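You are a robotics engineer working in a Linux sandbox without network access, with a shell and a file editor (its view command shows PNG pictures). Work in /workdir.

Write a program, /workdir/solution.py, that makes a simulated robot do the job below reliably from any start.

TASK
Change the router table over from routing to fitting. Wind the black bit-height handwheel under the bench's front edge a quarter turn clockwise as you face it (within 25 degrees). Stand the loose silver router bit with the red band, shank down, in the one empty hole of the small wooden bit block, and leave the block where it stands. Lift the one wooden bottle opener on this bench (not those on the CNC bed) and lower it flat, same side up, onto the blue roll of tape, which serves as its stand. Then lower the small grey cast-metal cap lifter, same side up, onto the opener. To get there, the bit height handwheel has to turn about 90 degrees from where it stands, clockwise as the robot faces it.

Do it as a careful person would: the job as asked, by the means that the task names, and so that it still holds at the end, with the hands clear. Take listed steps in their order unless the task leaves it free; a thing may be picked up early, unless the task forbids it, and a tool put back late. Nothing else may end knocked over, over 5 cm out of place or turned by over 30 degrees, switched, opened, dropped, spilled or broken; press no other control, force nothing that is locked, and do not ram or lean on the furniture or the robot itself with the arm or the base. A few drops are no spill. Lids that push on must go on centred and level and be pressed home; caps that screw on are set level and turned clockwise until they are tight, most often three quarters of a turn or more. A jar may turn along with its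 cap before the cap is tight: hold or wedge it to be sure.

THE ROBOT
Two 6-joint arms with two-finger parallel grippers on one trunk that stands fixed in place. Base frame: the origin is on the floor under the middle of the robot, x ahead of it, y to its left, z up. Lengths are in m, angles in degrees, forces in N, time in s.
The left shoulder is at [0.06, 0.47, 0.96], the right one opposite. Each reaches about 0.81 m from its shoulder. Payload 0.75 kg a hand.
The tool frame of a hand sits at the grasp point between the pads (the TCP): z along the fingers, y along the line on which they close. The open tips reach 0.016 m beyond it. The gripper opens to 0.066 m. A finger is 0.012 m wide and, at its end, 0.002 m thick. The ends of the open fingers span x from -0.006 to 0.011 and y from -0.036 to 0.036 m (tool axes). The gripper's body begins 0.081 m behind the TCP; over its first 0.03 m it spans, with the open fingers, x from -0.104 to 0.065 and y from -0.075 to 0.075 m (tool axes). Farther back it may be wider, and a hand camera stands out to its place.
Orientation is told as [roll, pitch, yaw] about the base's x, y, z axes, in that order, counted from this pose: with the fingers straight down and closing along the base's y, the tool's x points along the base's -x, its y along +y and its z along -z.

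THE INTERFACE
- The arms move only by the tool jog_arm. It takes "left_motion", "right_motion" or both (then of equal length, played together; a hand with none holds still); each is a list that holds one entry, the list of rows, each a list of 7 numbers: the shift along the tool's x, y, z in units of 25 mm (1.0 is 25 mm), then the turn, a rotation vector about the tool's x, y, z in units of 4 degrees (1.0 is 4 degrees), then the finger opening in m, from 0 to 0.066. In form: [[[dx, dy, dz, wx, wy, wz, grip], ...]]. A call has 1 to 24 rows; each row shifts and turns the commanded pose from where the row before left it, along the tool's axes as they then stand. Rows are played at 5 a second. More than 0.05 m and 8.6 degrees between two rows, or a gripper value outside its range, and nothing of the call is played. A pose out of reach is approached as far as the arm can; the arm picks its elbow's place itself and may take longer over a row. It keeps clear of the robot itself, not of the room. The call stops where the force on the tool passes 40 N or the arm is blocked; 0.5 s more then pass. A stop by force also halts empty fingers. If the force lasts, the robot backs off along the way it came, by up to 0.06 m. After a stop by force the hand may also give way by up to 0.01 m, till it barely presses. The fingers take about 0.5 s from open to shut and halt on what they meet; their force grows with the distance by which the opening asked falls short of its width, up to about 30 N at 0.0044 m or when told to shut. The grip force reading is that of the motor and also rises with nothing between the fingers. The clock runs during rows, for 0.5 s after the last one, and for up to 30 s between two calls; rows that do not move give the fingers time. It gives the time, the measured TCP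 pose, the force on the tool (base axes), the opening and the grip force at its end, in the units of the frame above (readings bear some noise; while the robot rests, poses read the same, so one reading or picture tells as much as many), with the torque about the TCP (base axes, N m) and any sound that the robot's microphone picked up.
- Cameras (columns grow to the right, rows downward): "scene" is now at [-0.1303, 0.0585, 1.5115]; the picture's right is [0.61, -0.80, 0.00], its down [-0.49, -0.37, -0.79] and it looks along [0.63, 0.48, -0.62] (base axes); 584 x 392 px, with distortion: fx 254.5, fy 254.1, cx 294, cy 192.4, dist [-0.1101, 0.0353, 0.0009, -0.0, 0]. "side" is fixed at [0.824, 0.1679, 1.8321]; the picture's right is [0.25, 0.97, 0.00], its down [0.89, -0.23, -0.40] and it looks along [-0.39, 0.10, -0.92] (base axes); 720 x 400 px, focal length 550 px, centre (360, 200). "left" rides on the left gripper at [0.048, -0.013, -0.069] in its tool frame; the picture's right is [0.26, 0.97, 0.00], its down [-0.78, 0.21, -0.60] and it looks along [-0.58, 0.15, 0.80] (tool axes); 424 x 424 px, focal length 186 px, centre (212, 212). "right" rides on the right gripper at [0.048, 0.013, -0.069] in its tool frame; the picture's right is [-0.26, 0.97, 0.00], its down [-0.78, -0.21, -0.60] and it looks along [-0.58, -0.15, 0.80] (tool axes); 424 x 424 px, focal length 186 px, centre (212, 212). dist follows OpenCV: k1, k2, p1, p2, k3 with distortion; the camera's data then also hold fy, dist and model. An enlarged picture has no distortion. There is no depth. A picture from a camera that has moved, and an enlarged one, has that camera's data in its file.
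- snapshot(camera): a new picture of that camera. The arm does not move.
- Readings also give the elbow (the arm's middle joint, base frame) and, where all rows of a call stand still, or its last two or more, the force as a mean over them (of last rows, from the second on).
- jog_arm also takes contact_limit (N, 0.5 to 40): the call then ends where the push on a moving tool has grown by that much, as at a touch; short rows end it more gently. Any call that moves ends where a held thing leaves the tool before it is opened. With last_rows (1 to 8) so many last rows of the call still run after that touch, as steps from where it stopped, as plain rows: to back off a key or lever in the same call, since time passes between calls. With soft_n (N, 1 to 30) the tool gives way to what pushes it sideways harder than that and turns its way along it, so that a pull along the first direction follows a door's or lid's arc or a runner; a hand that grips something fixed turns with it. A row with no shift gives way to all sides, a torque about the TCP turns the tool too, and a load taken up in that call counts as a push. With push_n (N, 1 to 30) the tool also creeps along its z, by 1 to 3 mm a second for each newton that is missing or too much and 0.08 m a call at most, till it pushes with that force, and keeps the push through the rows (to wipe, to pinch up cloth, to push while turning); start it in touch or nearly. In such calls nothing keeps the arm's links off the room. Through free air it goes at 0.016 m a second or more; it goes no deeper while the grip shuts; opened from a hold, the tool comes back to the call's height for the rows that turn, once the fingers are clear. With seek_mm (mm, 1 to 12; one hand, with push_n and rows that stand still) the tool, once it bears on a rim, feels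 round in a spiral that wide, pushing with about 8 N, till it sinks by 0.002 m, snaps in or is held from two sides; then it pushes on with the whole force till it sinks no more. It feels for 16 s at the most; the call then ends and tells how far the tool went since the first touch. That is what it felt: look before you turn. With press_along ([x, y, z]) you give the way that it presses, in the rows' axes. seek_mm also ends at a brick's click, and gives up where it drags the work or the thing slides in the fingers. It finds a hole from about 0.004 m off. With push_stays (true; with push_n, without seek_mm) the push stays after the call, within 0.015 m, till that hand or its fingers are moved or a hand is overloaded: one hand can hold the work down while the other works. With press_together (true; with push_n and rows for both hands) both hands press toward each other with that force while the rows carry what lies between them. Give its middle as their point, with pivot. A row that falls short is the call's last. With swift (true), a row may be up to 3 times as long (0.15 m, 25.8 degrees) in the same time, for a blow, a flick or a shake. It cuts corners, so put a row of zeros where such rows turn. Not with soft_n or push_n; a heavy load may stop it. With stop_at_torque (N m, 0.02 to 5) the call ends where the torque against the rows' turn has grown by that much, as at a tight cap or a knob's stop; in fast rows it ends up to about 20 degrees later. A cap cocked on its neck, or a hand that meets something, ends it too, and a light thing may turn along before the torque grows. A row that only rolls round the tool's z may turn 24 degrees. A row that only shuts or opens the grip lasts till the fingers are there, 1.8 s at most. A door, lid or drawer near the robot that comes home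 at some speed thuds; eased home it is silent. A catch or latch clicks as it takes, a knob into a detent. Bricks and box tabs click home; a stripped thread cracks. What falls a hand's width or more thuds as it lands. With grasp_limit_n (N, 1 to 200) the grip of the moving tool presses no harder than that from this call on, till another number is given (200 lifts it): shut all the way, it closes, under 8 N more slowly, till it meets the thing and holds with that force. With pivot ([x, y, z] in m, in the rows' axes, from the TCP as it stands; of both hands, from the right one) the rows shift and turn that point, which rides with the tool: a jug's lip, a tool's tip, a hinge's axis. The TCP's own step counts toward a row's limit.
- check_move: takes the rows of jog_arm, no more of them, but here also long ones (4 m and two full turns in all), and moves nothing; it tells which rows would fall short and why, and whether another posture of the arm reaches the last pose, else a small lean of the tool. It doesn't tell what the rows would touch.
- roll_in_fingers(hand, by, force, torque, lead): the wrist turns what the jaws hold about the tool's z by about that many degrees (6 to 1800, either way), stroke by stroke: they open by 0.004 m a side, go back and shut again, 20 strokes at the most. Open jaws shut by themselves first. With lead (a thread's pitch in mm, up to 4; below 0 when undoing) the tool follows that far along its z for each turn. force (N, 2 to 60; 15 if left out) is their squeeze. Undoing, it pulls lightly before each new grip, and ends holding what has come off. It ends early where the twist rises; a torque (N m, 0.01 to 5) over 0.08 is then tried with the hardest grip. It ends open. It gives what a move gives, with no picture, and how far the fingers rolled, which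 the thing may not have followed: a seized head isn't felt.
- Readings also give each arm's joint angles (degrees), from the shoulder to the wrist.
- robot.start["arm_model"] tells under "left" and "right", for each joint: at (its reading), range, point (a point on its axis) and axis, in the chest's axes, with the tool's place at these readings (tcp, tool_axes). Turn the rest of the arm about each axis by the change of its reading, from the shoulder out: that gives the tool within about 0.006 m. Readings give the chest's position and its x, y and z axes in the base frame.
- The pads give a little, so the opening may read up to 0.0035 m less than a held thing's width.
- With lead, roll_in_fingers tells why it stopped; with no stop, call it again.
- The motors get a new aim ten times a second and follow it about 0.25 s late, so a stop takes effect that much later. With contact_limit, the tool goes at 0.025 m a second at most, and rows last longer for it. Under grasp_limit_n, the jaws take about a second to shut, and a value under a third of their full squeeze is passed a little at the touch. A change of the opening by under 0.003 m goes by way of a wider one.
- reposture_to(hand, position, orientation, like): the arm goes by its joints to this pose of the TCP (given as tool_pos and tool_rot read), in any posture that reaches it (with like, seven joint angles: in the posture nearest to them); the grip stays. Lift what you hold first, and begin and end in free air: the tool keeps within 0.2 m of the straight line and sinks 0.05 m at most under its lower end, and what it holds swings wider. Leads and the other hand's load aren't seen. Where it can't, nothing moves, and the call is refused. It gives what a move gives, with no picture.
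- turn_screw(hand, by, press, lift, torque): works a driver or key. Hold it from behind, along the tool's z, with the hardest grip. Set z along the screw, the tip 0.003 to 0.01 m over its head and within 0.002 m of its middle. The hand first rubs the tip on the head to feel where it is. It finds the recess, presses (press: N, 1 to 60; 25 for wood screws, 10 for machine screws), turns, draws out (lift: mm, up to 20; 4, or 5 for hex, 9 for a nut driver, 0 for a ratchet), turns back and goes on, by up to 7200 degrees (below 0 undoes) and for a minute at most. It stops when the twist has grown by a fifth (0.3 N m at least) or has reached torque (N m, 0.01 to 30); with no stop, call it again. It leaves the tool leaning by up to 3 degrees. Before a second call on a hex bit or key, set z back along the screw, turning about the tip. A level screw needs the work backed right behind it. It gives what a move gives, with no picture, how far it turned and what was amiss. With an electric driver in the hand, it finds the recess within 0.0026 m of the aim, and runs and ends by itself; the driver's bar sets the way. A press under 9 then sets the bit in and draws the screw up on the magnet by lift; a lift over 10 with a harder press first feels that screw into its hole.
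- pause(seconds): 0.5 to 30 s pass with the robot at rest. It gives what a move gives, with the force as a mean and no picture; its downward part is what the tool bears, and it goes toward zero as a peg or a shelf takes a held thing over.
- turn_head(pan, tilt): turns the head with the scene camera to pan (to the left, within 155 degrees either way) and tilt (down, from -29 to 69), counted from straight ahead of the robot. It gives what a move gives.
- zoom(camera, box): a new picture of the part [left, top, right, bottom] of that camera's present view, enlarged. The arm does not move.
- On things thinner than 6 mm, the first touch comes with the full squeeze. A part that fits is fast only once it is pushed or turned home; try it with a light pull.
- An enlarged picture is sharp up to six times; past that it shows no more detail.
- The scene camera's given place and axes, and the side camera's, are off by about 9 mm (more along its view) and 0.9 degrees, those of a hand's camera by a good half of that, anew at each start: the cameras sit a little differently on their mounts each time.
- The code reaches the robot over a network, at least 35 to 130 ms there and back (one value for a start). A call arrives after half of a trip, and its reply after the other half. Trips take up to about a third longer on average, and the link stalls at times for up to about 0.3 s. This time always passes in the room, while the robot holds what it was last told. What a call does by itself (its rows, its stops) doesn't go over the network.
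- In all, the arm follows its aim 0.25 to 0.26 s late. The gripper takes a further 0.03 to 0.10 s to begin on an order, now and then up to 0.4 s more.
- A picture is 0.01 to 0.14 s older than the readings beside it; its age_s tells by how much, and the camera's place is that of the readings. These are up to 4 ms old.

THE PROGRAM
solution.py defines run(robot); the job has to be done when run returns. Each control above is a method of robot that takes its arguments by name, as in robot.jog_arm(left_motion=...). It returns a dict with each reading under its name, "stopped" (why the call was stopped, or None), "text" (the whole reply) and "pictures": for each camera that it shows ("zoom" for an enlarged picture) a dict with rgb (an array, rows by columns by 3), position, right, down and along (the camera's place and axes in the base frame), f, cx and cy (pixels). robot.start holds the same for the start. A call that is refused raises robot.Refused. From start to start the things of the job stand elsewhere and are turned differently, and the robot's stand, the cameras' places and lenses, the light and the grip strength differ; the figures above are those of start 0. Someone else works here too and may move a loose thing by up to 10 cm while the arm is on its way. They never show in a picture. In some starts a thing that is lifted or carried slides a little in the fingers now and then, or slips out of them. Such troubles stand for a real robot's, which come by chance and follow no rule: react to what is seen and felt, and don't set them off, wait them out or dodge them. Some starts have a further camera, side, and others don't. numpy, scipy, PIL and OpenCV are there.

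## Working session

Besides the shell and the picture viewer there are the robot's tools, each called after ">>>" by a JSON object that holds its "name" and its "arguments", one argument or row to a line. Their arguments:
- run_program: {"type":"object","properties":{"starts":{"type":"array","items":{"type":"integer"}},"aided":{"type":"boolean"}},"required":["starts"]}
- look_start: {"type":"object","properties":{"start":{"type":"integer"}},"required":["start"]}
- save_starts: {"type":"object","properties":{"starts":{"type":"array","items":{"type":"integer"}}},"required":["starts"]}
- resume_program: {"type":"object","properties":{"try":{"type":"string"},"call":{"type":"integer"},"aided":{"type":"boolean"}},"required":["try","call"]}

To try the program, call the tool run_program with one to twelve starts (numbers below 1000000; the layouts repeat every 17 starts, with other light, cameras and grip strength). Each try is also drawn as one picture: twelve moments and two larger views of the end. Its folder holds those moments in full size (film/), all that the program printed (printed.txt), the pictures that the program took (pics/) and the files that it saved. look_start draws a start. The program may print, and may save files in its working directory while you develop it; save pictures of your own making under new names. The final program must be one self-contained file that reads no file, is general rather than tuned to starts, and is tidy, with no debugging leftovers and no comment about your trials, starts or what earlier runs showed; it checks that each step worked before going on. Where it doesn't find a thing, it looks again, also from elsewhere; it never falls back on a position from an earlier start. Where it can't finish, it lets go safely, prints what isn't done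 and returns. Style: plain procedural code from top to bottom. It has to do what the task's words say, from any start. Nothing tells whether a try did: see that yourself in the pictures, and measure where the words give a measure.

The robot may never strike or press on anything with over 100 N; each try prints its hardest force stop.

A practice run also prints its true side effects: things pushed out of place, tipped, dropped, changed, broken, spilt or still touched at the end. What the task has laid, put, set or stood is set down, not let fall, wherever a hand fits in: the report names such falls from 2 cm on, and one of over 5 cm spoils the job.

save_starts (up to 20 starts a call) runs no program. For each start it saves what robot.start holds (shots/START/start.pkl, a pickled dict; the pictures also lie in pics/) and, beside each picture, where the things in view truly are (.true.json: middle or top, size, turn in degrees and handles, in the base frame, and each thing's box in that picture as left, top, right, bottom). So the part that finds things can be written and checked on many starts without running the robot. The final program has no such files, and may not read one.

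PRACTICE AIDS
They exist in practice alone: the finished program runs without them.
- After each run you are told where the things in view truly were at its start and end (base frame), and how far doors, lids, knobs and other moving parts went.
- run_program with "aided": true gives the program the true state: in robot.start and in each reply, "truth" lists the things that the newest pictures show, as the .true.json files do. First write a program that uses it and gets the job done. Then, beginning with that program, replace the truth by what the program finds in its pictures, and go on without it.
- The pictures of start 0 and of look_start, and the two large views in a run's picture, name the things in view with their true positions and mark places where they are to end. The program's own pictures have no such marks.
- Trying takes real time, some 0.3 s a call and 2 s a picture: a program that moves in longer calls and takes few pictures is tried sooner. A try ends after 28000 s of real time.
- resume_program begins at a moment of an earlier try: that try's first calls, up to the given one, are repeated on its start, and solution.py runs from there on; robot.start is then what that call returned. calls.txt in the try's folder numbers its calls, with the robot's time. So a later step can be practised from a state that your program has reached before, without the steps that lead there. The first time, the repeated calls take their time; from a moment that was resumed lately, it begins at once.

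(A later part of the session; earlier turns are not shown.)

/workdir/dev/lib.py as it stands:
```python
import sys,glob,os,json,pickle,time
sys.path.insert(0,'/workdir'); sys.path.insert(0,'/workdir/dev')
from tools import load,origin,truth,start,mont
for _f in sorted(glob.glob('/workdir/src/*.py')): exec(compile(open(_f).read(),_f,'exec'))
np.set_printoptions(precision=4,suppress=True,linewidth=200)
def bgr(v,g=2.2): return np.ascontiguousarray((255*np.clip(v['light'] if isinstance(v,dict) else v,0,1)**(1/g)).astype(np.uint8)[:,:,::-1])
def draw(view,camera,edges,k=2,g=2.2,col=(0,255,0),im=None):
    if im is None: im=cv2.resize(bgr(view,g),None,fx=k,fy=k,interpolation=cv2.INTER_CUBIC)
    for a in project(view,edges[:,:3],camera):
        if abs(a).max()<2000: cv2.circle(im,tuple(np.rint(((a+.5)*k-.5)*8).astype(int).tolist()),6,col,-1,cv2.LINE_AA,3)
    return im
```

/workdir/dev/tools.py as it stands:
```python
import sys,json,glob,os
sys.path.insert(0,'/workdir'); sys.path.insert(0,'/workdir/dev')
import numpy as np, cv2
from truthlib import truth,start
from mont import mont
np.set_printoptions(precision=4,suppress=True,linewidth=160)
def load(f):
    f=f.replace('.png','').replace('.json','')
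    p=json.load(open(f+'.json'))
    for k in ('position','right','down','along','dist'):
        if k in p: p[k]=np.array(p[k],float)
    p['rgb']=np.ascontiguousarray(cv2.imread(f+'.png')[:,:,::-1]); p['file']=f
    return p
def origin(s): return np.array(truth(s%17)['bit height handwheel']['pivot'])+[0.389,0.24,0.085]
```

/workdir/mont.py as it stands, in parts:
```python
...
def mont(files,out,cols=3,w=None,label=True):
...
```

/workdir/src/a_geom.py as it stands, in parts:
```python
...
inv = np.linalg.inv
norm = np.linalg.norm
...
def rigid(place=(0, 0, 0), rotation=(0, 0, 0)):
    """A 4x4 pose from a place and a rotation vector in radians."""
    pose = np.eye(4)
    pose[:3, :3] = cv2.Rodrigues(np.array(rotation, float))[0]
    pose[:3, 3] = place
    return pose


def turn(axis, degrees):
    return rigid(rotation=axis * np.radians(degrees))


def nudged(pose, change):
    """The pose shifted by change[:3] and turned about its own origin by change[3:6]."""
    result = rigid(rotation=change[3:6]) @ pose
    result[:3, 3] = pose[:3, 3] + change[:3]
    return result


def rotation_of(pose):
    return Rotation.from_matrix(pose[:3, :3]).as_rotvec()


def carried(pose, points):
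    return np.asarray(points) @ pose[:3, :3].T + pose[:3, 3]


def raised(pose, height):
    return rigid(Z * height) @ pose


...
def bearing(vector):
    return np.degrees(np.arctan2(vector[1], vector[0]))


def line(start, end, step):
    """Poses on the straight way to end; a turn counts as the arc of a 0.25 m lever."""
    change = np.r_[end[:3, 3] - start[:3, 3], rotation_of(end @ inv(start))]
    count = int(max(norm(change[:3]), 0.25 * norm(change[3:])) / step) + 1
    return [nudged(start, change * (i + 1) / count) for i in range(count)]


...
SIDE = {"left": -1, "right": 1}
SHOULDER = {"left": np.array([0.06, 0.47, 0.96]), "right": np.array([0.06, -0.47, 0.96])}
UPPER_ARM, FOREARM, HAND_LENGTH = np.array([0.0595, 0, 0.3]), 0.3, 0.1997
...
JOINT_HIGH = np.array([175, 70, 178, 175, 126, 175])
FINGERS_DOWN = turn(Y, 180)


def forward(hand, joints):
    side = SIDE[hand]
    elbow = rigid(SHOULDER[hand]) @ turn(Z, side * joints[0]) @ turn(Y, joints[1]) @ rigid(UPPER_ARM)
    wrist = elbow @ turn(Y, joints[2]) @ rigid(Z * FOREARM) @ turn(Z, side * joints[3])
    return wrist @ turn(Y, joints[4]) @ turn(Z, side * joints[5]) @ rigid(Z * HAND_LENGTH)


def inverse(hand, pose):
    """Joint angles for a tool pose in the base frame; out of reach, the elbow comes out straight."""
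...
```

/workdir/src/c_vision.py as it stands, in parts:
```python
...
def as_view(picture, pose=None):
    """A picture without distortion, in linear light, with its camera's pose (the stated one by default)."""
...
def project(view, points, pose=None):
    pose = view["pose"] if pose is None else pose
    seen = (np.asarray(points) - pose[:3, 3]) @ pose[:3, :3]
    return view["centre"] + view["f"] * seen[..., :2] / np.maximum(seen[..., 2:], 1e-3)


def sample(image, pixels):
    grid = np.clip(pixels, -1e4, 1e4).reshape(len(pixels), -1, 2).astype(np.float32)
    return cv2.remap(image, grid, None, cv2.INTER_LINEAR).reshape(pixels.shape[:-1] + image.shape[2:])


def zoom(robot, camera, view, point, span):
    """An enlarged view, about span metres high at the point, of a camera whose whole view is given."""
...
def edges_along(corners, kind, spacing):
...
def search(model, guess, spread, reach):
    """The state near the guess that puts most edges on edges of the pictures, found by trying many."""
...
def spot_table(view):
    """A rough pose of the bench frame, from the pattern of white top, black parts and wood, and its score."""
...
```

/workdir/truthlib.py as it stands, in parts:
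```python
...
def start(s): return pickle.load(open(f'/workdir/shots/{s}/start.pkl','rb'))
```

```bash
cd /workdir; cat > src/b_motion.py <<'E'


def new_arm(robot, hand):
    """All that is known of an arm. Its errors are six joint offsets and a shift and turn of its foot."""
    angles = Rotation.from_euler("xyz", robot.start[hand + "_tool_rot"], degrees=True)
    joints = inverse(hand, rigid(robot.start[hand + "_tool_pos"], angles.as_rotvec()) @ FINGERS_DOWN)
    return dict(robot=robot, hand=hand, base=np.eye(4), joints=joints, command=joints, in_step=False,
                trim=np.zeros(6), grip=OPEN, width=robot.start[hand + "_grip_width"], mount=CAMERA_MOUNT[hand],
                errors=np.zeros(12), doubt=np.diag(FIRST_DOUBT ** 2), calibrated=False)


def true_pose(arm, joints, errors):
    """The tool's pose in the bench frame when its joints read these angles."""
    return nudged(arm["base"], errors[6:]) @ forward(arm["hand"], joints + errors[:6])


def tool_pose(arm):
    return true_pose(arm, arm["joints"], arm["errors"])


def joints_for(arm, pose):
    return inverse(arm["hand"], inv(nudged(arm["base"], arm["errors"][6:])) @ pose) - arm["errors"][:6]


def shoulder_of(arm):
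    return carried(arm["base"], SHOULDER[arm["hand"]])


def take_reading(arm, reading):
    hand = arm["hand"]
    angles = Rotation.from_euler("xyz", reading[hand + "_tool_rot"], degrees=True)
    arm["joints"] = inverse(hand, rigid(reading[hand + "_tool_pos"], angles.as_rotvec()) @ FINGERS_DOWN)
    arm["width"] = reading[hand + "_grip_width"]


# ---------------------------------------------------------------- moving

ROW_TIME = 0.2
CREEP_TIME = np.array([8, 35, 6, 0.5, 0.5, 0.5])
PARKED = np.array([-55.0, -20, 100, 0, 100, 0])
TRAVEL_HEIGHT = 0.13


def with_lead(arm, joints, speed):
    """The command that makes the soft joints pass these angles at this speed, against sag and friction."""
    lever = carried(turn(Y, joints[1]), UPPER_ARM)[0]
    sag = np.array([0, 0.6 + 2.6 * lever, 0.28, 0, 0.1, 0])
    rising = np.array([0.1, 0.55 + 1.2 * lever, 0.28, 0.1, 0.1, 0.1])
    falling = np.array([0.1, 0.75 + 3.6 * lever, 0.36, 0.1, 0.1, 0.1])
    return joints - sag + arm["trim"] + np.clip(speed * CREEP_TIME, -falling, rising)


def play(arm, commands, **options):
    """Sends joint commands as rows; tells whether all of them were played."""
    hand, rows = arm["hand"], []
    last = forward(hand, arm["command"])
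    for command in commands:
        for pose in line(last, forward(hand, command), 0.037):
            step = inv(last) @ pose
            rows.append(np.r_[step[:3, 3] / 0.025, np.degrees(rotation_of(step)) / 4, arm["grip"]].round(7).tolist())
            last = pose
    for first in range(0, len(rows), 24):
        reading = arm["robot"].jog_arm(**{hand + "_motion": [rows[first:first + 24]]}, **options)
        take_reading(arm, reading)
        arm["reading"] = reading  #D
        if reading["stopped"]:
            log("STOP", reading["text"])  #D
            arm.update(command=with_lead(arm, arm["joints"], 0), in_step=False)
            return False
    arm["command"] = commands[-1]
    return True


def follow(arm, path):
    """Leads the joints along the path, a row to a step, and leaves them at rest without strain."""
    path = np.vstack([arm["joints"], path])
    speeds = np.diff(path, axis=0) / ROW_TIME * (len(path) - 1) / (len(path) + 3)
    commands = [with_lead(arm, joints, speed) for joints, speed in zip(path, [speeds[0], *speeds])]
    played = play(arm, commands + commands[-1:] * 3 + [with_lead(arm, path[-1], 0)])
    record("follow", arm["hand"], path[0], path[-1], speeds[-1], commands[-1], arm["joints"], arm["width"])  #D
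    return played


def move(arm, pose, step=0.02, within=0.003):
    """Goes straight to the pose and corrects what the joints fall short; tells whether it got there."""
    for attempt in range(5):
        if attempt:
            arm["trim"][:3] = np.clip(arm["trim"] + 0.5 * (joints_for(arm, pose) - arm["joints"]), -1, 1)[:3]
        if not follow(arm, [joints_for(arm, between) for between in line(tool_pose(arm), pose, step)]):
            return False
        log("  move", arm["hand"], pose[:3, 3], "miss", (tool_pose(arm)[:3, 3] - pose[:3, 3]) * 1e3, arm["trim"][:3])  #D
        if norm(tool_pose(arm)[:3, 3] - pose[:3, 3]) < within:
            return True
    return False


def set_grip(arm, opening, **options):
    arm["grip"] = float(opening)
    play(arm, [arm["command"]] * 3, **options)


def overhead(arm, pose, height=TRAVEL_HEIGHT):
    """The pose raised to the height, and drawn toward the shoulder as far as the arm's reach asks."""
    pose = raised(pose, max(0, height - pose[2, 3]))
    wrist = carried(pose, -HAND_LENGTH * Z) - shoulder_of(arm)
    excess = max(0, 1 - np.sqrt(0.585 ** 2 - wrist[2] ** 2) / norm(wrist[:2]))
    return rigid(-excess * wrist * [1, 1, 0]) @ pose


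def swing(arm, joints):
    """Rises clear of the bench and goes to the posture joint by joint, without dipping on the way."""
    now = tool_pose(arm)
    path = [joints_for(arm, pose) for pose in line(now, overhead(arm, now), 0.025)]
    poses = [true_pose(arm, between, arm["errors"]) for between in np.linspace(path[-1], joints, 9)]
    count = int(sum(len(line(a, b, 0.001)) for a, b in zip(poses, poses[1:])) / 30) + 2
    heights = np.linspace(poses[0][2, 3], poses[-1][2, 3], count)
    for between, height in zip(np.linspace(path[-1], joints, count)[1:], heights[1:]):
        pose = true_pose(arm, between, arm["errors"])
        path.append(joints_for(arm, overhead(arm, pose, height)) if pose[2, 3] < height - 0.005 else between)
    return follow(arm, path)


def travel(arm, pose):
    return swing(arm, joints_for(arm, overhead(arm, pose)))


def get_in_step(arm):
    """Rows count from the robot's own last command; a move to an absolute pose makes that known again."""
    pose = forward(arm["hand"], arm["command"])
    angles = Rotation.from_matrix((pose @ FINGERS_DOWN)[:3, :3]).as_euler("xyz", degrees=True)
    try:
        take_reading(arm, arm["robot"].reposture_to(hand=arm["hand"], position=pose[:3, 3].tolist(),
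                                                    orientation=angles.tolist(),
                                                    like=np.insert(arm["command"], 2, 0).tolist()))
        arm.update(in_step=True, trim=np.zeros(6))
    except arm["robot"].Refused as refusal:
        print("The arm carries on from its readings:", refusal)


def park(arm):
    if abs(arm["joints"] - PARKED).max() > 6:
        swing(arm, PARKED)
    if not arm["in_step"]:
        get_in_step(arm)
E
python3 - <<'E'
s=open('/workdir/src/a_geom.py').read()
s=s.replace('''FINGERS_DOWN = turn(Y, 180)
''','''FINGERS_DOWN = turn(Y, 180)
OPEN = 0.066
CAMERA_MOUNT = {"left": rigid((0.0477, -0.0125, -0.069), (-0.5442, -0.4186, 1.264)),
                "right": rigid((0.0477, 0.0125, -0.069), (-0.4484, -0.583, 1.7588))}
# How far an arm's errors may be off at first, and how much they may change from one look to the next.
FIRST_DOUBT = np.array([0.7, 0.7, 0.7, 2.5, 2.5, 2.5, 0.008, 0.008, 0.005, 0.003, 0.003, 0.01])
FRESH_DOUBT = np.array([0.03, 0.03, 0.03, 0.15, 0.15, 0.15, 0.0006, 0.0006, 0.0006, 0, 0, 0])
''')
open('/workdir/src/a_geom.py','w').write(s)
E
cat > src/d_world.py <<'E'


def turn_head_to(robot, camera_place, point):
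    way = point - camera_place
    robot.turn_head(pan=float(bearing(way)), tilt=float(min(bearing([norm(way[:2]), -way[2]]), 68)))


def look_from_head(job, point):
    """Turns the head to a point on the bench and finds the camera's true pose from the table's lines."""
    robot, base = job["robot"], job["base"]
    turn_head_to(robot, robot.start["pictures"]["scene"]["position"], carried(inv(base), point))
    view = as_view(robot.snapshot(camera="scene")["pictures"]["scene"])
    stated, spread = view["pose"], np.diag([0.012] * 3 + [0.015] * 3)
    views = [view]

    def model(change):
        return [(each, nudged(base @ stated, change), TABLE_EDGES) for each in views]
    change, _, _ = fit(model, np.zeros(6), spread, search(model, np.zeros(6), spread, 15))
    view["pose"] = nudged(base @ stated, change)
    views = [zoom(robot, "scene", view, (-0.19, y, 0), 0.55) for y in (-0.2, 0.25)]
    change, quality, _ = fit(model, np.zeros(6), spread, change)
    view["pose"] = nudged(base @ stated, change)
    log("head", quality, change)  #D
    if quality < 0.55:
        return False
    base = turn(Z, bearing((view["pose"] @ inv(stated))[:2, 0]))
    base[:3, 3] = (view["pose"][:3, 3] - carried(base, stated[:3, 3])) * [1, 1, 0] - BENCH_HEIGHT * Z
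    job.update(scene=view, base=base)
    return True


def find_table(job):
    robot = job["robot"]
    pan, tilt = robot.start["head pan, tilt"]
    for pan, tilt in ((pan, tilt), (0, 45), (35, 45), (-35, 45)):
        robot.turn_head(pan=pan, tilt=tilt)
        score, bench = spot_table(as_view(robot.snapshot(camera="scene")["pictures"]["scene"]))
        job["base"] = inv(bench)
        if score > 0.3 and look_from_head(job, (-0.27, 0.1, 0)):
            for arm in job["arms"]:
                arm["base"] = job["base"]
            return True
    return False


# ---------------------------------------------------------------- calibrating the hands

FINGERTIP = np.array([0.0025, 0, 0.0169])


def finger_corners(opening, depth):
    """The four corners of the finger on the tool's +y side, this far back from its tip."""
    return np.array([(x, opening / 2 + y, FINGERTIP[2] - depth)
                     for x in (0.0074 + 0.204 * depth, -0.0025 - 0.358 * depth)
                     for y in (0.1005 * depth, 0.0022 + 0.437 * depth)])


def finger_edges(opening):
    """The outline of both fingers as the hand's camera sees it, in the tool frame."""
    tip, near, middle, far = (finger_corners(opening, depth) for depth in (0, 0.001, 0.03, 0.05))
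    one = np.vstack([edges_along(corners, DARKER, 0.0012) for corners in (
        (middle[1], near[1]), (tip[0] - 0.001 * X, tip[2] + 0.001 * X), (near[2], far[2]))])
    return np.vstack([one, np.c_[one[:, :6] * [1, -1, 1, 1, -1, 1], np.full(len(one), LIGHTER)]])


def hide(view, points):
    """Takes the part of a view that the points enclose out of use."""
    outline = cv2.convexHull(np.clip(project(view, points), -5000, 5000).astype(np.int32))
    cv2.fillConvexPoly(view["shown"], outline, 0)
    cv2.polylines(view["shown"], [outline], True, 0, 7)


def hide_fingers(arm, view):
    corners = np.vstack([finger_corners(arm["width"], depth) for depth in (0, 0.07)])
    for side in (1, -1):
        hide(view, carried(view["pose"] @ inv(arm["mount"]), corners * [1, side, 1]))
    return view


def look_from_hand(arm):
    """A view of the hand's camera. The table's lines in it sharpen what is known of the arm's errors."""
    hand = arm["hand"]
    view = hide_fingers(arm, as_view(arm["robot"].snapshot(camera=hand)["pictures"][hand]))
    arm["joints"] = inverse(hand, view["pose"] @ inv(CAMERA_MOUNT[hand]))
    camera = tool_pose(arm) @ arm["mount"]
    edges = TABLE_EDGES[carried(inv(camera), TABLE_EDGES[:, :3])[:, 2] > 0.04]
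    edges = edges[sample(view["shown"], project(view, edges[:, :3], camera)) > 0] if len(edges) else edges
    spread = np.linalg.cholesky(arm["doubt"] + np.diag(FRESH_DOUBT ** 2))

    def model(errors):
        return [(view, true_pose(arm, arm["joints"], errors) @ arm["mount"], edges)]
    view["trusted"] = False
    if len(edges) > 40:
        errors, quality, doubt = fit(model, arm["errors"], spread, search(model, arm["errors"], spread, 40))
        view["trusted"] = quality > 0.45
        before = tool_pose(arm)  #D
        if view["trusted"]:
            arm.update(errors=errors, doubt=doubt)
        log("  look", hand, len(edges), quality, (tool_pose(arm) - before)[:3, 3] * 1e3, np.degrees(rotation_of(tool_pose(arm) @ inv(before))))  #D
    view["pose"] = tool_pose(arm) @ arm["mount"]
    return view


def find_mount(arm):
    """Finds where the camera sits on the hand from the outline of the fingers against the white top."""
    robot, hand, nominal = arm["robot"], arm["hand"], CAMERA_MOUNT[arm["hand"]]
    shots = []
    for opening, span in ((OPEN, 0.11), (0.02, 0.09)):
        if arm["grip"] != opening:
            set_grip(arm, opening)
        whole = as_view(robot.start["pictures"][hand], nominal)
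        shots.append((zoom(robot, hand, whole, (0, 0, 0), span), finger_edges(arm["width"])))

    def model(change):
        return [(view, nudged(nominal, change), edges) for view, edges in shots]
    spread = np.diag([0.005] * 3 + [0.008] * 3)
    change, quality, _ = fit(model, np.zeros(6), spread, search(model, np.zeros(6), spread, 90), (15, 10, 6, 4, 2, 2))
    log("mount", hand, quality, change)  #D
    if quality > 0.6:
        arm["mount"] = nudged(nominal, change)
    return quality > 0.6


def hover_pose(arm, point, yaw=0):
    """A pose high over the point, with the fingers leaning as the reach asks."""
    way = point - shoulder_of(arm)
    lean = np.clip(200 * (norm(way[:2]) - 0.56), -10, 20)
    return overhead(arm, rigid(point) @ turn(Z, bearing(way)) @ turn(Y, -lean) @ turn(Z, yaw) @ FINGERS_DOWN)


def calibrate(arm):
    """Learns the camera's mount and the arm's errors over the white top; tells whether that worked."""
    if arm["calibrated"]:
        return True
    mounted, looks = False, 0
    for x, y, yaw in ((-0.23, 0.24, 0), (-0.28, 0.12, 45), (-0.2, 0.18, -30), (-0.25, 0.3, 20), (-0.3, 0.05, 0)):
        travel(arm, hover_pose(arm, np.array([x, np.clip(shoulder_of(arm)[1], -y, y), 0]), yaw * SIDE[arm["hand"]]))
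        mounted = mounted or find_mount(arm)
        looks += mounted and look_from_hand(arm)["trusted"]
        if looks == 2:
            arm["calibrated"] = True
            break
    return arm["calibrated"]
E
cat > dev/debug.py <<'E'


import pickle  #D
np.set_printoptions(precision=4, suppress=True, linewidth=220)  #D
DBG = dict(n=0, robot=None, time=0, calls=0)  #D
def log(*a):  #D
    with open("log.txt", "a") as f: print("%4d %6.1f" % (DBG["calls"], DBG["time"]), *[round(float(x), 4) if isinstance(x, (float, np.floating)) else x for x in a], file=f)  #D
def record(*a):  #D
    with open("rec.pkl", "ab") as f: pickle.dump(a, f)  #D
def keep(tag, view, **k):  #D
    record("view", tag, {**view, "light": np.rint(255 * view["light"] ** (1 / 2.2)).astype(np.uint8), "shown": view["shown"] > 0.5}, {**k, "call": DBG["calls"], "truth": dict(TRUTH)})  #D
TRUTH = {}  #D
class Spy:  #D
    def __init__(self, robot):  #D
        self.robot, self.start, self.Refused = robot, robot.start, robot.Refused  #D
        TRUTH.update({t["name"]: t for t in robot.start.get("truth") or []})  #D
    def __getattr__(self, name):  #D
        def call(**k):  #D
            DBG["calls"] += 1  #D
            r = getattr(self.robot, name)(**k); DBG["time"] = r.get("time_s", DBG["time"])  #D
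            TRUTH.update({t["name"]: t for t in r.get("truth") or []})  #D
            for key in r:  #D
                if "sound" in key or "hear" in key: log("SOUND", key, r[key])  #D
            return r  #D
        return call  #D
E
cat > build.sh <<'E'
#!/bin/bash
# build.sh [experiment.py]  -> debug build;  build.sh final -> clean build
cd /workdir
if [ "$1" = final ]; then cat src/*.py | grep -v '#D$' > solution.py
else cat src/*.py dev/debug.py $1 > solution.py; fi
python3 -m py_compile solution.py && wc -l solution.py
E
chmod +x build.sh
cat > dev/e12.py <<'E'
def run(robot):
    robot=Spy(robot)
    job=dict(robot=robot,arms=[new_arm(robot,h) for h in SIDE])
    for arm in job['arms']: arm['base']=rigid(-0.83*Z); park(arm)
    print(find_table(job)); keep('scene',job['scene'],base=job['base'])
    O=np.array(TRUTH['bit height handwheel']['pivot'])+[0.389,0.24,0.085]; print(job['base'][:3,3]+O,bearing(job['base'][:2,0]))
    for y in (-0.05,0.4): keep('wide',zoom(robot,'scene',job['scene'],(-0.25,y,0),0.42),O=O)
    N={'wheel':('bit height handwheel',.14),'bit':('straight bit',.12),'block':('bit block',.14),'lifter':('cast cap lifter',.12),'opener':('rounded bottle opener',.3),'tape':('masking tape',.16)}
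    for k,(n,span) in N.items(): keep('s_'+k,zoom(robot,'scene',job['scene'],np.array(TRUTH[n]['centre'])-O,span),O=O)
    if not HANDS: return
    for arm in job['arms']:
        print(calibrate(arm))
        for k,(n,span) in N.items():
            P=np.array(TRUTH[n]['centre'])-O; way=P-shoulder_of(arm)
            if norm(way[:2])>0.68: continue
            for yaw,lean in ((0,0),(70,0),(-70,0)) if k!='wheel' else ((0,0),):
                T=rigid(P*[1,1,0])@turn(Z,bearing(way)+yaw)@rigid((-0.05,0,0))@turn(Y,-lean)@FINGERS_DOWN
                travel(arm,T); v=look_from_hand(arm); keep('hw_'+k,v,O=O)
                keep('h_'+k,hide_fingers(arm,zoom(robot,arm['hand'],v,P,span)),O=O)
                if k=='bit': keep('gripper',zoom(robot,'scene',job['scene'],carried(tool_pose(arm),-0.08*Z),0.3),tool=tool_pose(arm),hand=arm['hand'],width=arm['width'])
        park(arm)
HANDS=True
E
./build.sh dev/e12.py
```

```text
603 solution.py
```

>>> {"name": "run_program", "arguments": {
  "starts": [6,13],
  "aided": true
}}

```text
start 6: the program ran to its end; ended at 170 s after 118 calls; force stops 0; side effects: none; picture: runs/014_start6/film.png
truly, at the start (base frame, m): bit height handwheel middle [0.325, -0.21, 0.749], turned to -0.0 degrees (shut 0.0, open 360.0); straight bit middle [0.422, 0.093, 0.834], turned 90.0 degrees; fourth bit hole top [0.47, -0.026, 0.838], turned 0.0 degrees; rounded bottle opener middle [0.4, 0.36, 0.839], turned -90.0 degrees; masking tape middle [0.541, 0.295, 0.842], turned -90.0 degrees; cast cap lifter middle [0.541, 0.154, 0.841], turned 29.0 degrees; v-groove bit middle [0.47, 0.022, 0.869], turned 0.0 degrees; ball-nose bit middle [0.47, -0.002, 0.871], turned 0.0 degrees; end mill middle [0.47, 0.046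, 0.871], turned 0.0 degrees; bit block middle [0.47, 0.01, 0.845], turned -90.0 degrees
truly, at the end (base frame, m): bit height handwheel middle [0.325, -0.21, 0.749], turned to -0.0 degrees (shut 0.0, open 360.0); straight bit middle [0.422, 0.093, 0.834], turned 90.0 degrees; fourth bit hole top [0.47, -0.026, 0.838], turned 0.0 degrees; rounded bottle opener middle [0.4, 0.36, 0.839], turned -90.0 degrees; masking tape middle [0.541, 0.295, 0.842], turned -90.0 degrees; cast cap lifter middle [0.541, 0.154, 0.841], turned 29.0 degrees
truly, parts that move: bit height handwheel turns from 0 (shut) to 360 (open) degrees: -0 at the start, -0 to -0 on the way, -0 at the end; sander switch slides from 0 (shut) to 14 (open) mm: 0 at the start, 0 to 0 on the way, 0 at the end; outfeed featherboard knob turns from 0 (shut) to 180 (open) degrees: 0 at the start, 0 to 0 on the way, 0 at the end; outfeed featherboard slides from 0 (shut) to 22 (open) mm: 0 at the start, 0 to 0 on the way, 0 at the end; round-over bit turns from 0 (shut) to 360 (open) degrees: 0 at the start, 0 to 0 on the way, 0 at the end; router fence slides from 0 (shut) to 113 (open) mm: 0 at the start, 0 to 0 on the way, 0 at the end; guide bearing turns from 0 (shut) to 360 (open) degrees: 0 at the start, 0 to 0 on the way, 0 at the end; infeed featherboard knob turns from 0 (shut) to 180 (open) degrees: 0 at the start, 0 to 0 on the way, 0 at the end
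True
[-0.0139 -0.0001  0.    ] -0.2932056544226046
True
True

start 13: the program ran to its end; ended at 145 s after 94 calls; force stops 0; side effects: none; picture: runs/014_start13/film.png
truly, at the start (base frame, m): bit height handwheel middle [0.325, -0.51, 0.749], turned to -0.0 degrees (shut 0.0, open 360.0); straight bit middle [0.422, -0.207, 0.834], turned 90.0 degrees; fourth bit hole top [0.47, -0.326, 0.838], turned 0.0 degrees; rounded bottle opener middle [0.425, 0.187, 0.839], turned 179.0 degrees; masking tape middle [0.541, -0.005, 0.842], turned -90.0 degrees; cast cap lifter middle [0.516, -0.146, 0.841], turned -171.0 degrees; v-groove bit middle [0.47, -0.278, 0.869], turned 0.0 degrees; ball-nose bit middle [0.47, -0.302, 0.871], turned 0.0 degrees; end mill middle [0.47, -0.254, 0.871], turned 0.0 degrees; bit block middle [0.47, -0.29, 0.845], turned -90.0 degrees
truly, at the end (base frame, m): bit height handwheel middle [0.325, -0.51, 0.749], turned to -0.0 degrees (shut 0.0, open 360.0); straight bit middle [0.422, -0.207, 0.834], turned 90.0 degrees; fourth bit hole top [0.47, -0.326, 0.838], turned 0.0 degrees; rounded bottle opener middle [0.425, 0.187, 0.839], turned 179.0 degrees; masking tape middle [0.541, -0.005, 0.842], turned -90.0 degrees; cast cap lifter middle [0.516, -0.146, 0.841], turned -171.0 degrees
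truly, parts that move: bit height handwheel turns from 0 (shut) to 360 (open) degrees: -0 at the start, -0 to -0 on the way, -0 at the end; outfeed featherboard knob turns from 0 (shut) to 180 (open) degrees: 0 at the start, 0 to 0 on the way, 0 at the end; outfeed featherboard slides from 0 (shut) to 22 (open) mm: 0 at the start, 0 to 0 on the way, 0 at the end; guide bearing turns from 0 (shut) to 360 (open) degrees: 0 at the start, 0 to 0 on the way, 0 at the end; round-over bit turns from 0 (shut) to 360 (open) degrees: 0 at the start, 0 to 0 on the way, 0 at the end; outfeed fence knob turns from 0 (shut) to 180 (open) degrees: 0 at the start, 0 to 0 on the way, 0 at the end; infeed featherboard knob turns from 0 (shut) to 180 (open) degrees: 0 at the start, 0 to 0 on the way, 0 at the end; infeed featherboard slides from 0 (shut) to 22 (open) mm: 0 at the start, 0 to 0 on the way, 0 at the end
True
[-0.0126 -0.0039  0.    ] 0.2139965374600104
True
True
```

```bash
cd /workdir; cat runs/014_start6/log.txt; ls -la runs/014_start6
```

```text
  11   17.2 head 0.9387 [ 0.0052 -0.0035 -0.0047  0.0049 -0.001  -0.0051]
  24   26.6 mount left 0.8813 [-0.0055  0.0067  0.0041  0.0017 -0.0037  0.0004]
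  25   26.6   look left 112 0.9082 [12.7355  4.3455  0.9545] [1.2881 1.2156 0.0451]
  27   30.7   look left 227 0.8045 [ 0.5159 -0.271   0.1045] [ 0.2829 -0.0118  0.1145]
  29   33.8   look left 159 0.9013 [-0.3463 -0.0351 -0.0033] [-0.1463  0.094  -0.0895]
  33   38.2   look left 128 0.8983 [-0.2094 -0.147   0.0215] [-0.0985  0.0387 -0.0135]
  38   45.1   look left 216 0.9466 [ 0.8601  0.3009 -0.1348] [ 0.1872 -0.1011  0.0583]
  42   49.4   look left 154 0.8973 [-0.7638  0.2633  0.1071] [-0.08    0.0935 -0.0284]
  45   53.7   look left 147 0.9556 [ 0.1065 -0.2718 -0.29  ] [-0.0615  0.015  -0.0332]
  49   60.5   look left 211 0.9806 [ 1.0521 -0.3216  0.0982] [ 0.0434 -0.2319  0.0375]
  52   65.2   look left 72 0.5909 [-1.9352  0.2565  0.2154] [-0.0093  0.2302 -0.0144]
  55   69.4   look left 109 0.8173 [ 0.383  -1.3311  0.1398] [-0.1491  0.0421  0.0944]
  59   76.2   look left 219 0.8272 [ 0.5553  1.5839 -0.6363] [ 0.323   0.0132 -0.0976]
  62   80.9   look left 112 0.6893 [-1.3208 -0.8155  0.6022] [-0.0984 -0.0499  0.0567]
  65   85.1   look left 103 0.9072 [ 0.1447 -0.8192 -0.4282] [-0.1664 -0.08   -0.0111]
  69   92.0   look left 349 0.8429 [ 0.5464  1.4598 -0.2801] [ 0.2281 -0.035   0.0685]
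  72   96.0   look left 78 0.8904 [-1.0012 -0.0883  0.5969] [-0.0498  0.0737 -0.0328]
  75  100.3   look left 135 0.8492 [ 0.1573 -0.7561  0.1048] [-0.2406 -0.0206 -0.0757]
  79  107.3   look left 321 0.8312 [ 0.1388  1.0535 -0.1443] [ 0.2688 -0.0876  0.0208]
  87  123.1 mount right 0.869 [ 0.0003 -0.0041  0.0013 -0.0036 -0.0004 -0.0022]
  88  123.1   look right 118 1.0 [13.5405 -1.2266  2.9807] [ 1.9979  2.9842 -0.4216]
  90  127.0   look right 208 0.8856 [0.8435 0.882  1.2111] [ 0.0339 -0.0226 -0.1537]
  92  130.6   look right 173 0.9881 [ 0.4846 -0.259  -0.7565] [0.2148 0.0011 0.2107]
  95  134.4   look right 191 0.8251 [ 0.3315 -0.232   1.1869] [-0.0185  0.0607 -0.1648]
  99  138.8   look right 100 0.8316 [ 0.5279 -0.1008 -0.1613] [-0.0151 -0.0863  0.065 ]
 104  145.7   look right 143 1.0 [-0.7219  0.3598  0.7035] [ 0.1069  0.0457 -0.0404]
 108  149.8   look right 164 0.9872 [-0.2383 -0.2465 -0.5511] [-0.1068  0.092   0.0345]
 111  154.0   look right 216 0.9902 [ 0.7441 -0.122  -0.5914] [-0.0633 -0.0558 -0.0129]
 115  160.9   look right 143 0.9559 [-0.719   0.2027  0.5906] [0.0904 0.0285 0.006 ]
total 46016
drwxr-xr-x  4 agent agent     4096 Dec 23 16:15 .
drwxr-xr-x 23 agent agent     4096 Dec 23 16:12 ..
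-rw-r--r--  1 agent agent     2093 Jan  1  1970 calls.txt
drwxr-xr-x  2 agent agent     4096 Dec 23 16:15 film
-rw-r--r--  1 agent agent  1459228 Jan  1  1970 film.png
-rw-r--r--  1 agent agent     2485 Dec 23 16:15 log.txt
drwxr-xr-x  2 agent agent     4096 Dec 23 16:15 pics
-rw-r--r--  1 agent agent       61 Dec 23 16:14 printed.txt
-rw-r--r--  1 agent agent 45593854 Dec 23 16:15 rec.pkl
-rw-r--r--  1 agent agent    29594 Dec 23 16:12 solution.py
```

```bash
cd /workdir; df -h . | tail -1; cat >> dev/lib.py <<'E'
def recs(run,kind='view'):
    out=[]
    for fn in sorted(glob.glob(f'/workdir/runs/{run}/rec.pkl')):
      with open(fn,'rb') as f:
        while True:
            try: a=pickle.load(f)
            except EOFError: break
            if a[0]!=kind: continue
            if kind=='view': out.append(dict(tag=a[1],raw=a[2],run=fn.split('/')[-2],**a[3]))
            else: out.append(a[1:])
    return out
def V(e):
    v=e['raw']; return {**v,'light':(v['light'].astype(np.float32)/255)**2.2,'shown':v['shown'].astype(np.float32)}
def log(*a): pass
def record(*a): pass
def keep(*a,**k): pass
E
cat > dev/t4.py <<'E'
from lib import *
R=recs('014_start6')
mont([bgr(V(e)) for e in R if e['tag'] in('h_lifter','h_bit','h_block','h_wheel')][:12],'v/a.png',4)
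E
python3 dev/t4.py
```

```text
/dev/vda        252G  2.0G   80G   3% /
```

View /workdir/v/a.png

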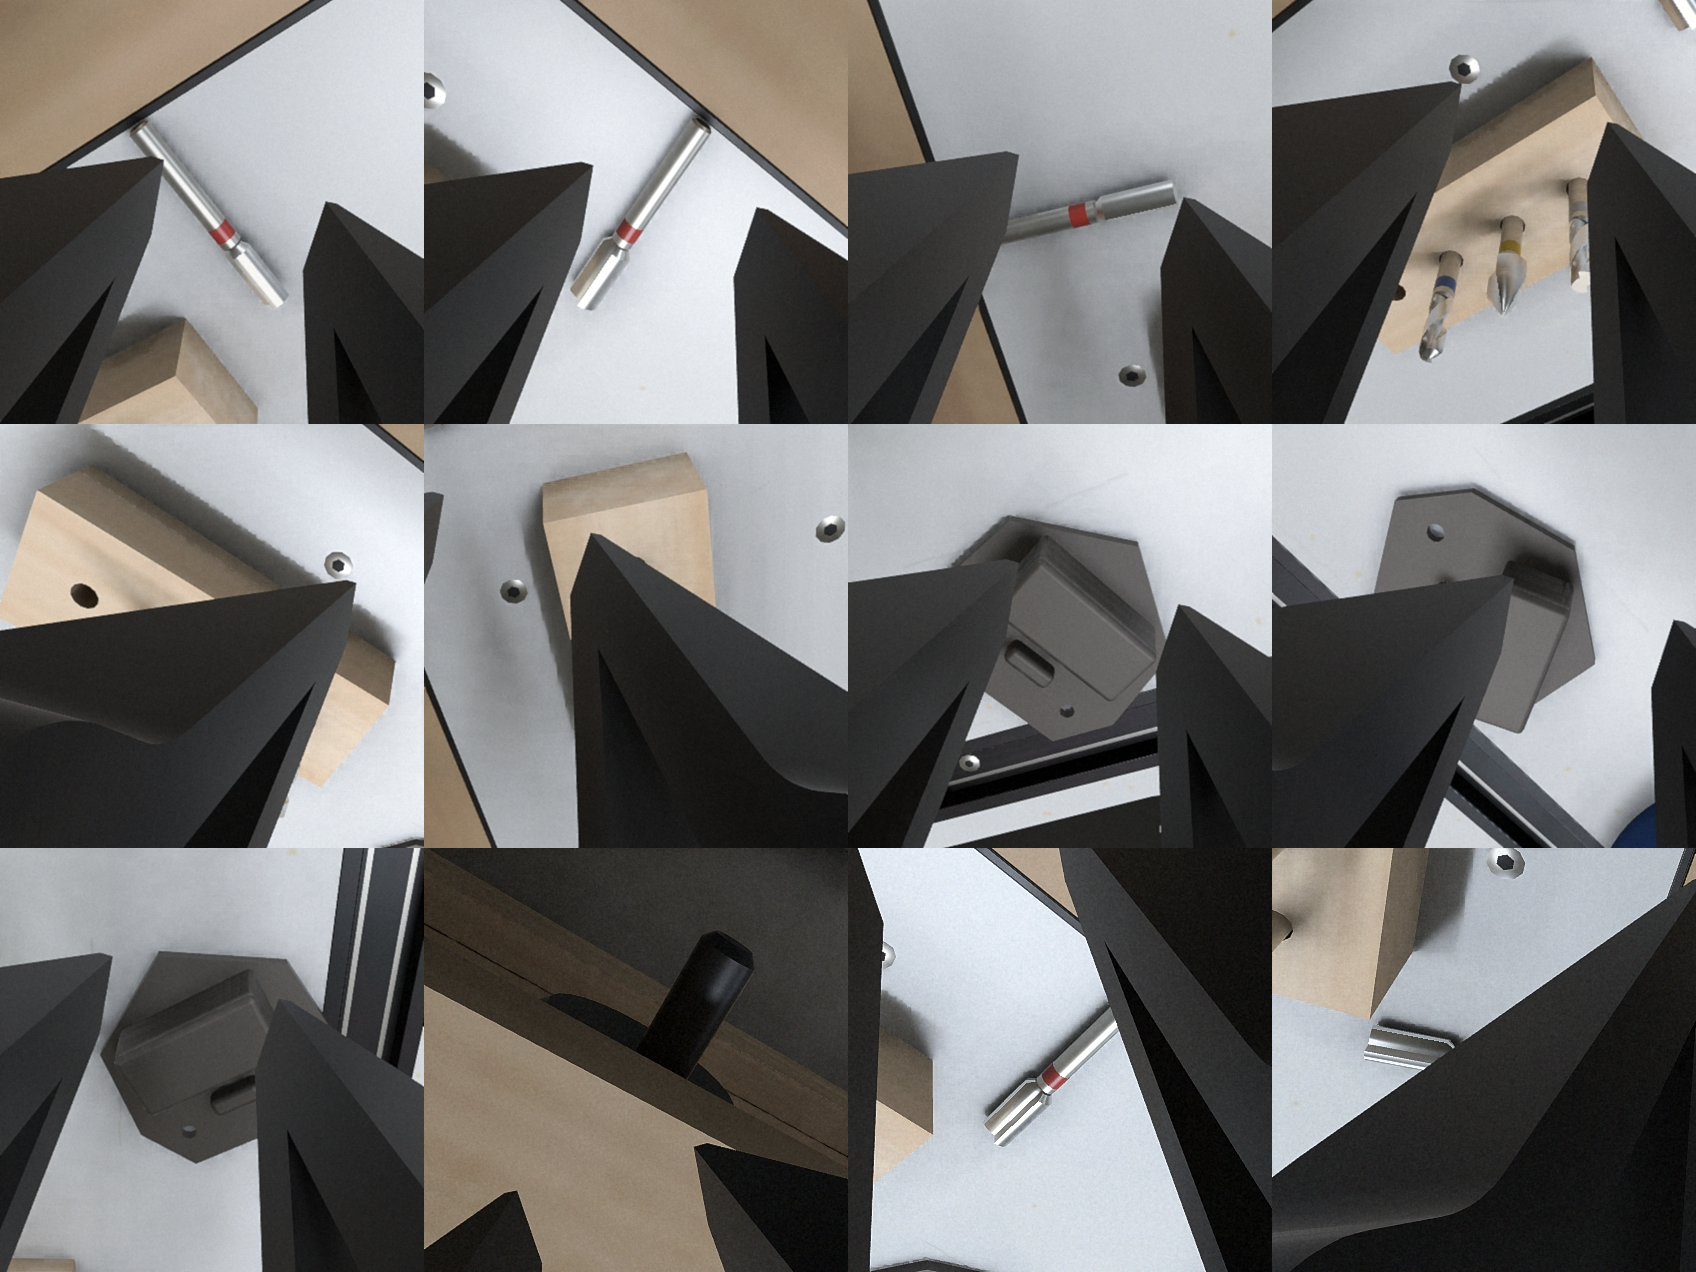

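```bash
cd /workdir; sed -i 's/^HANDS=True/HANDS=False/' dev/e12.py; ./build.sh dev/e12.py
```

```text
603 solution.py
```

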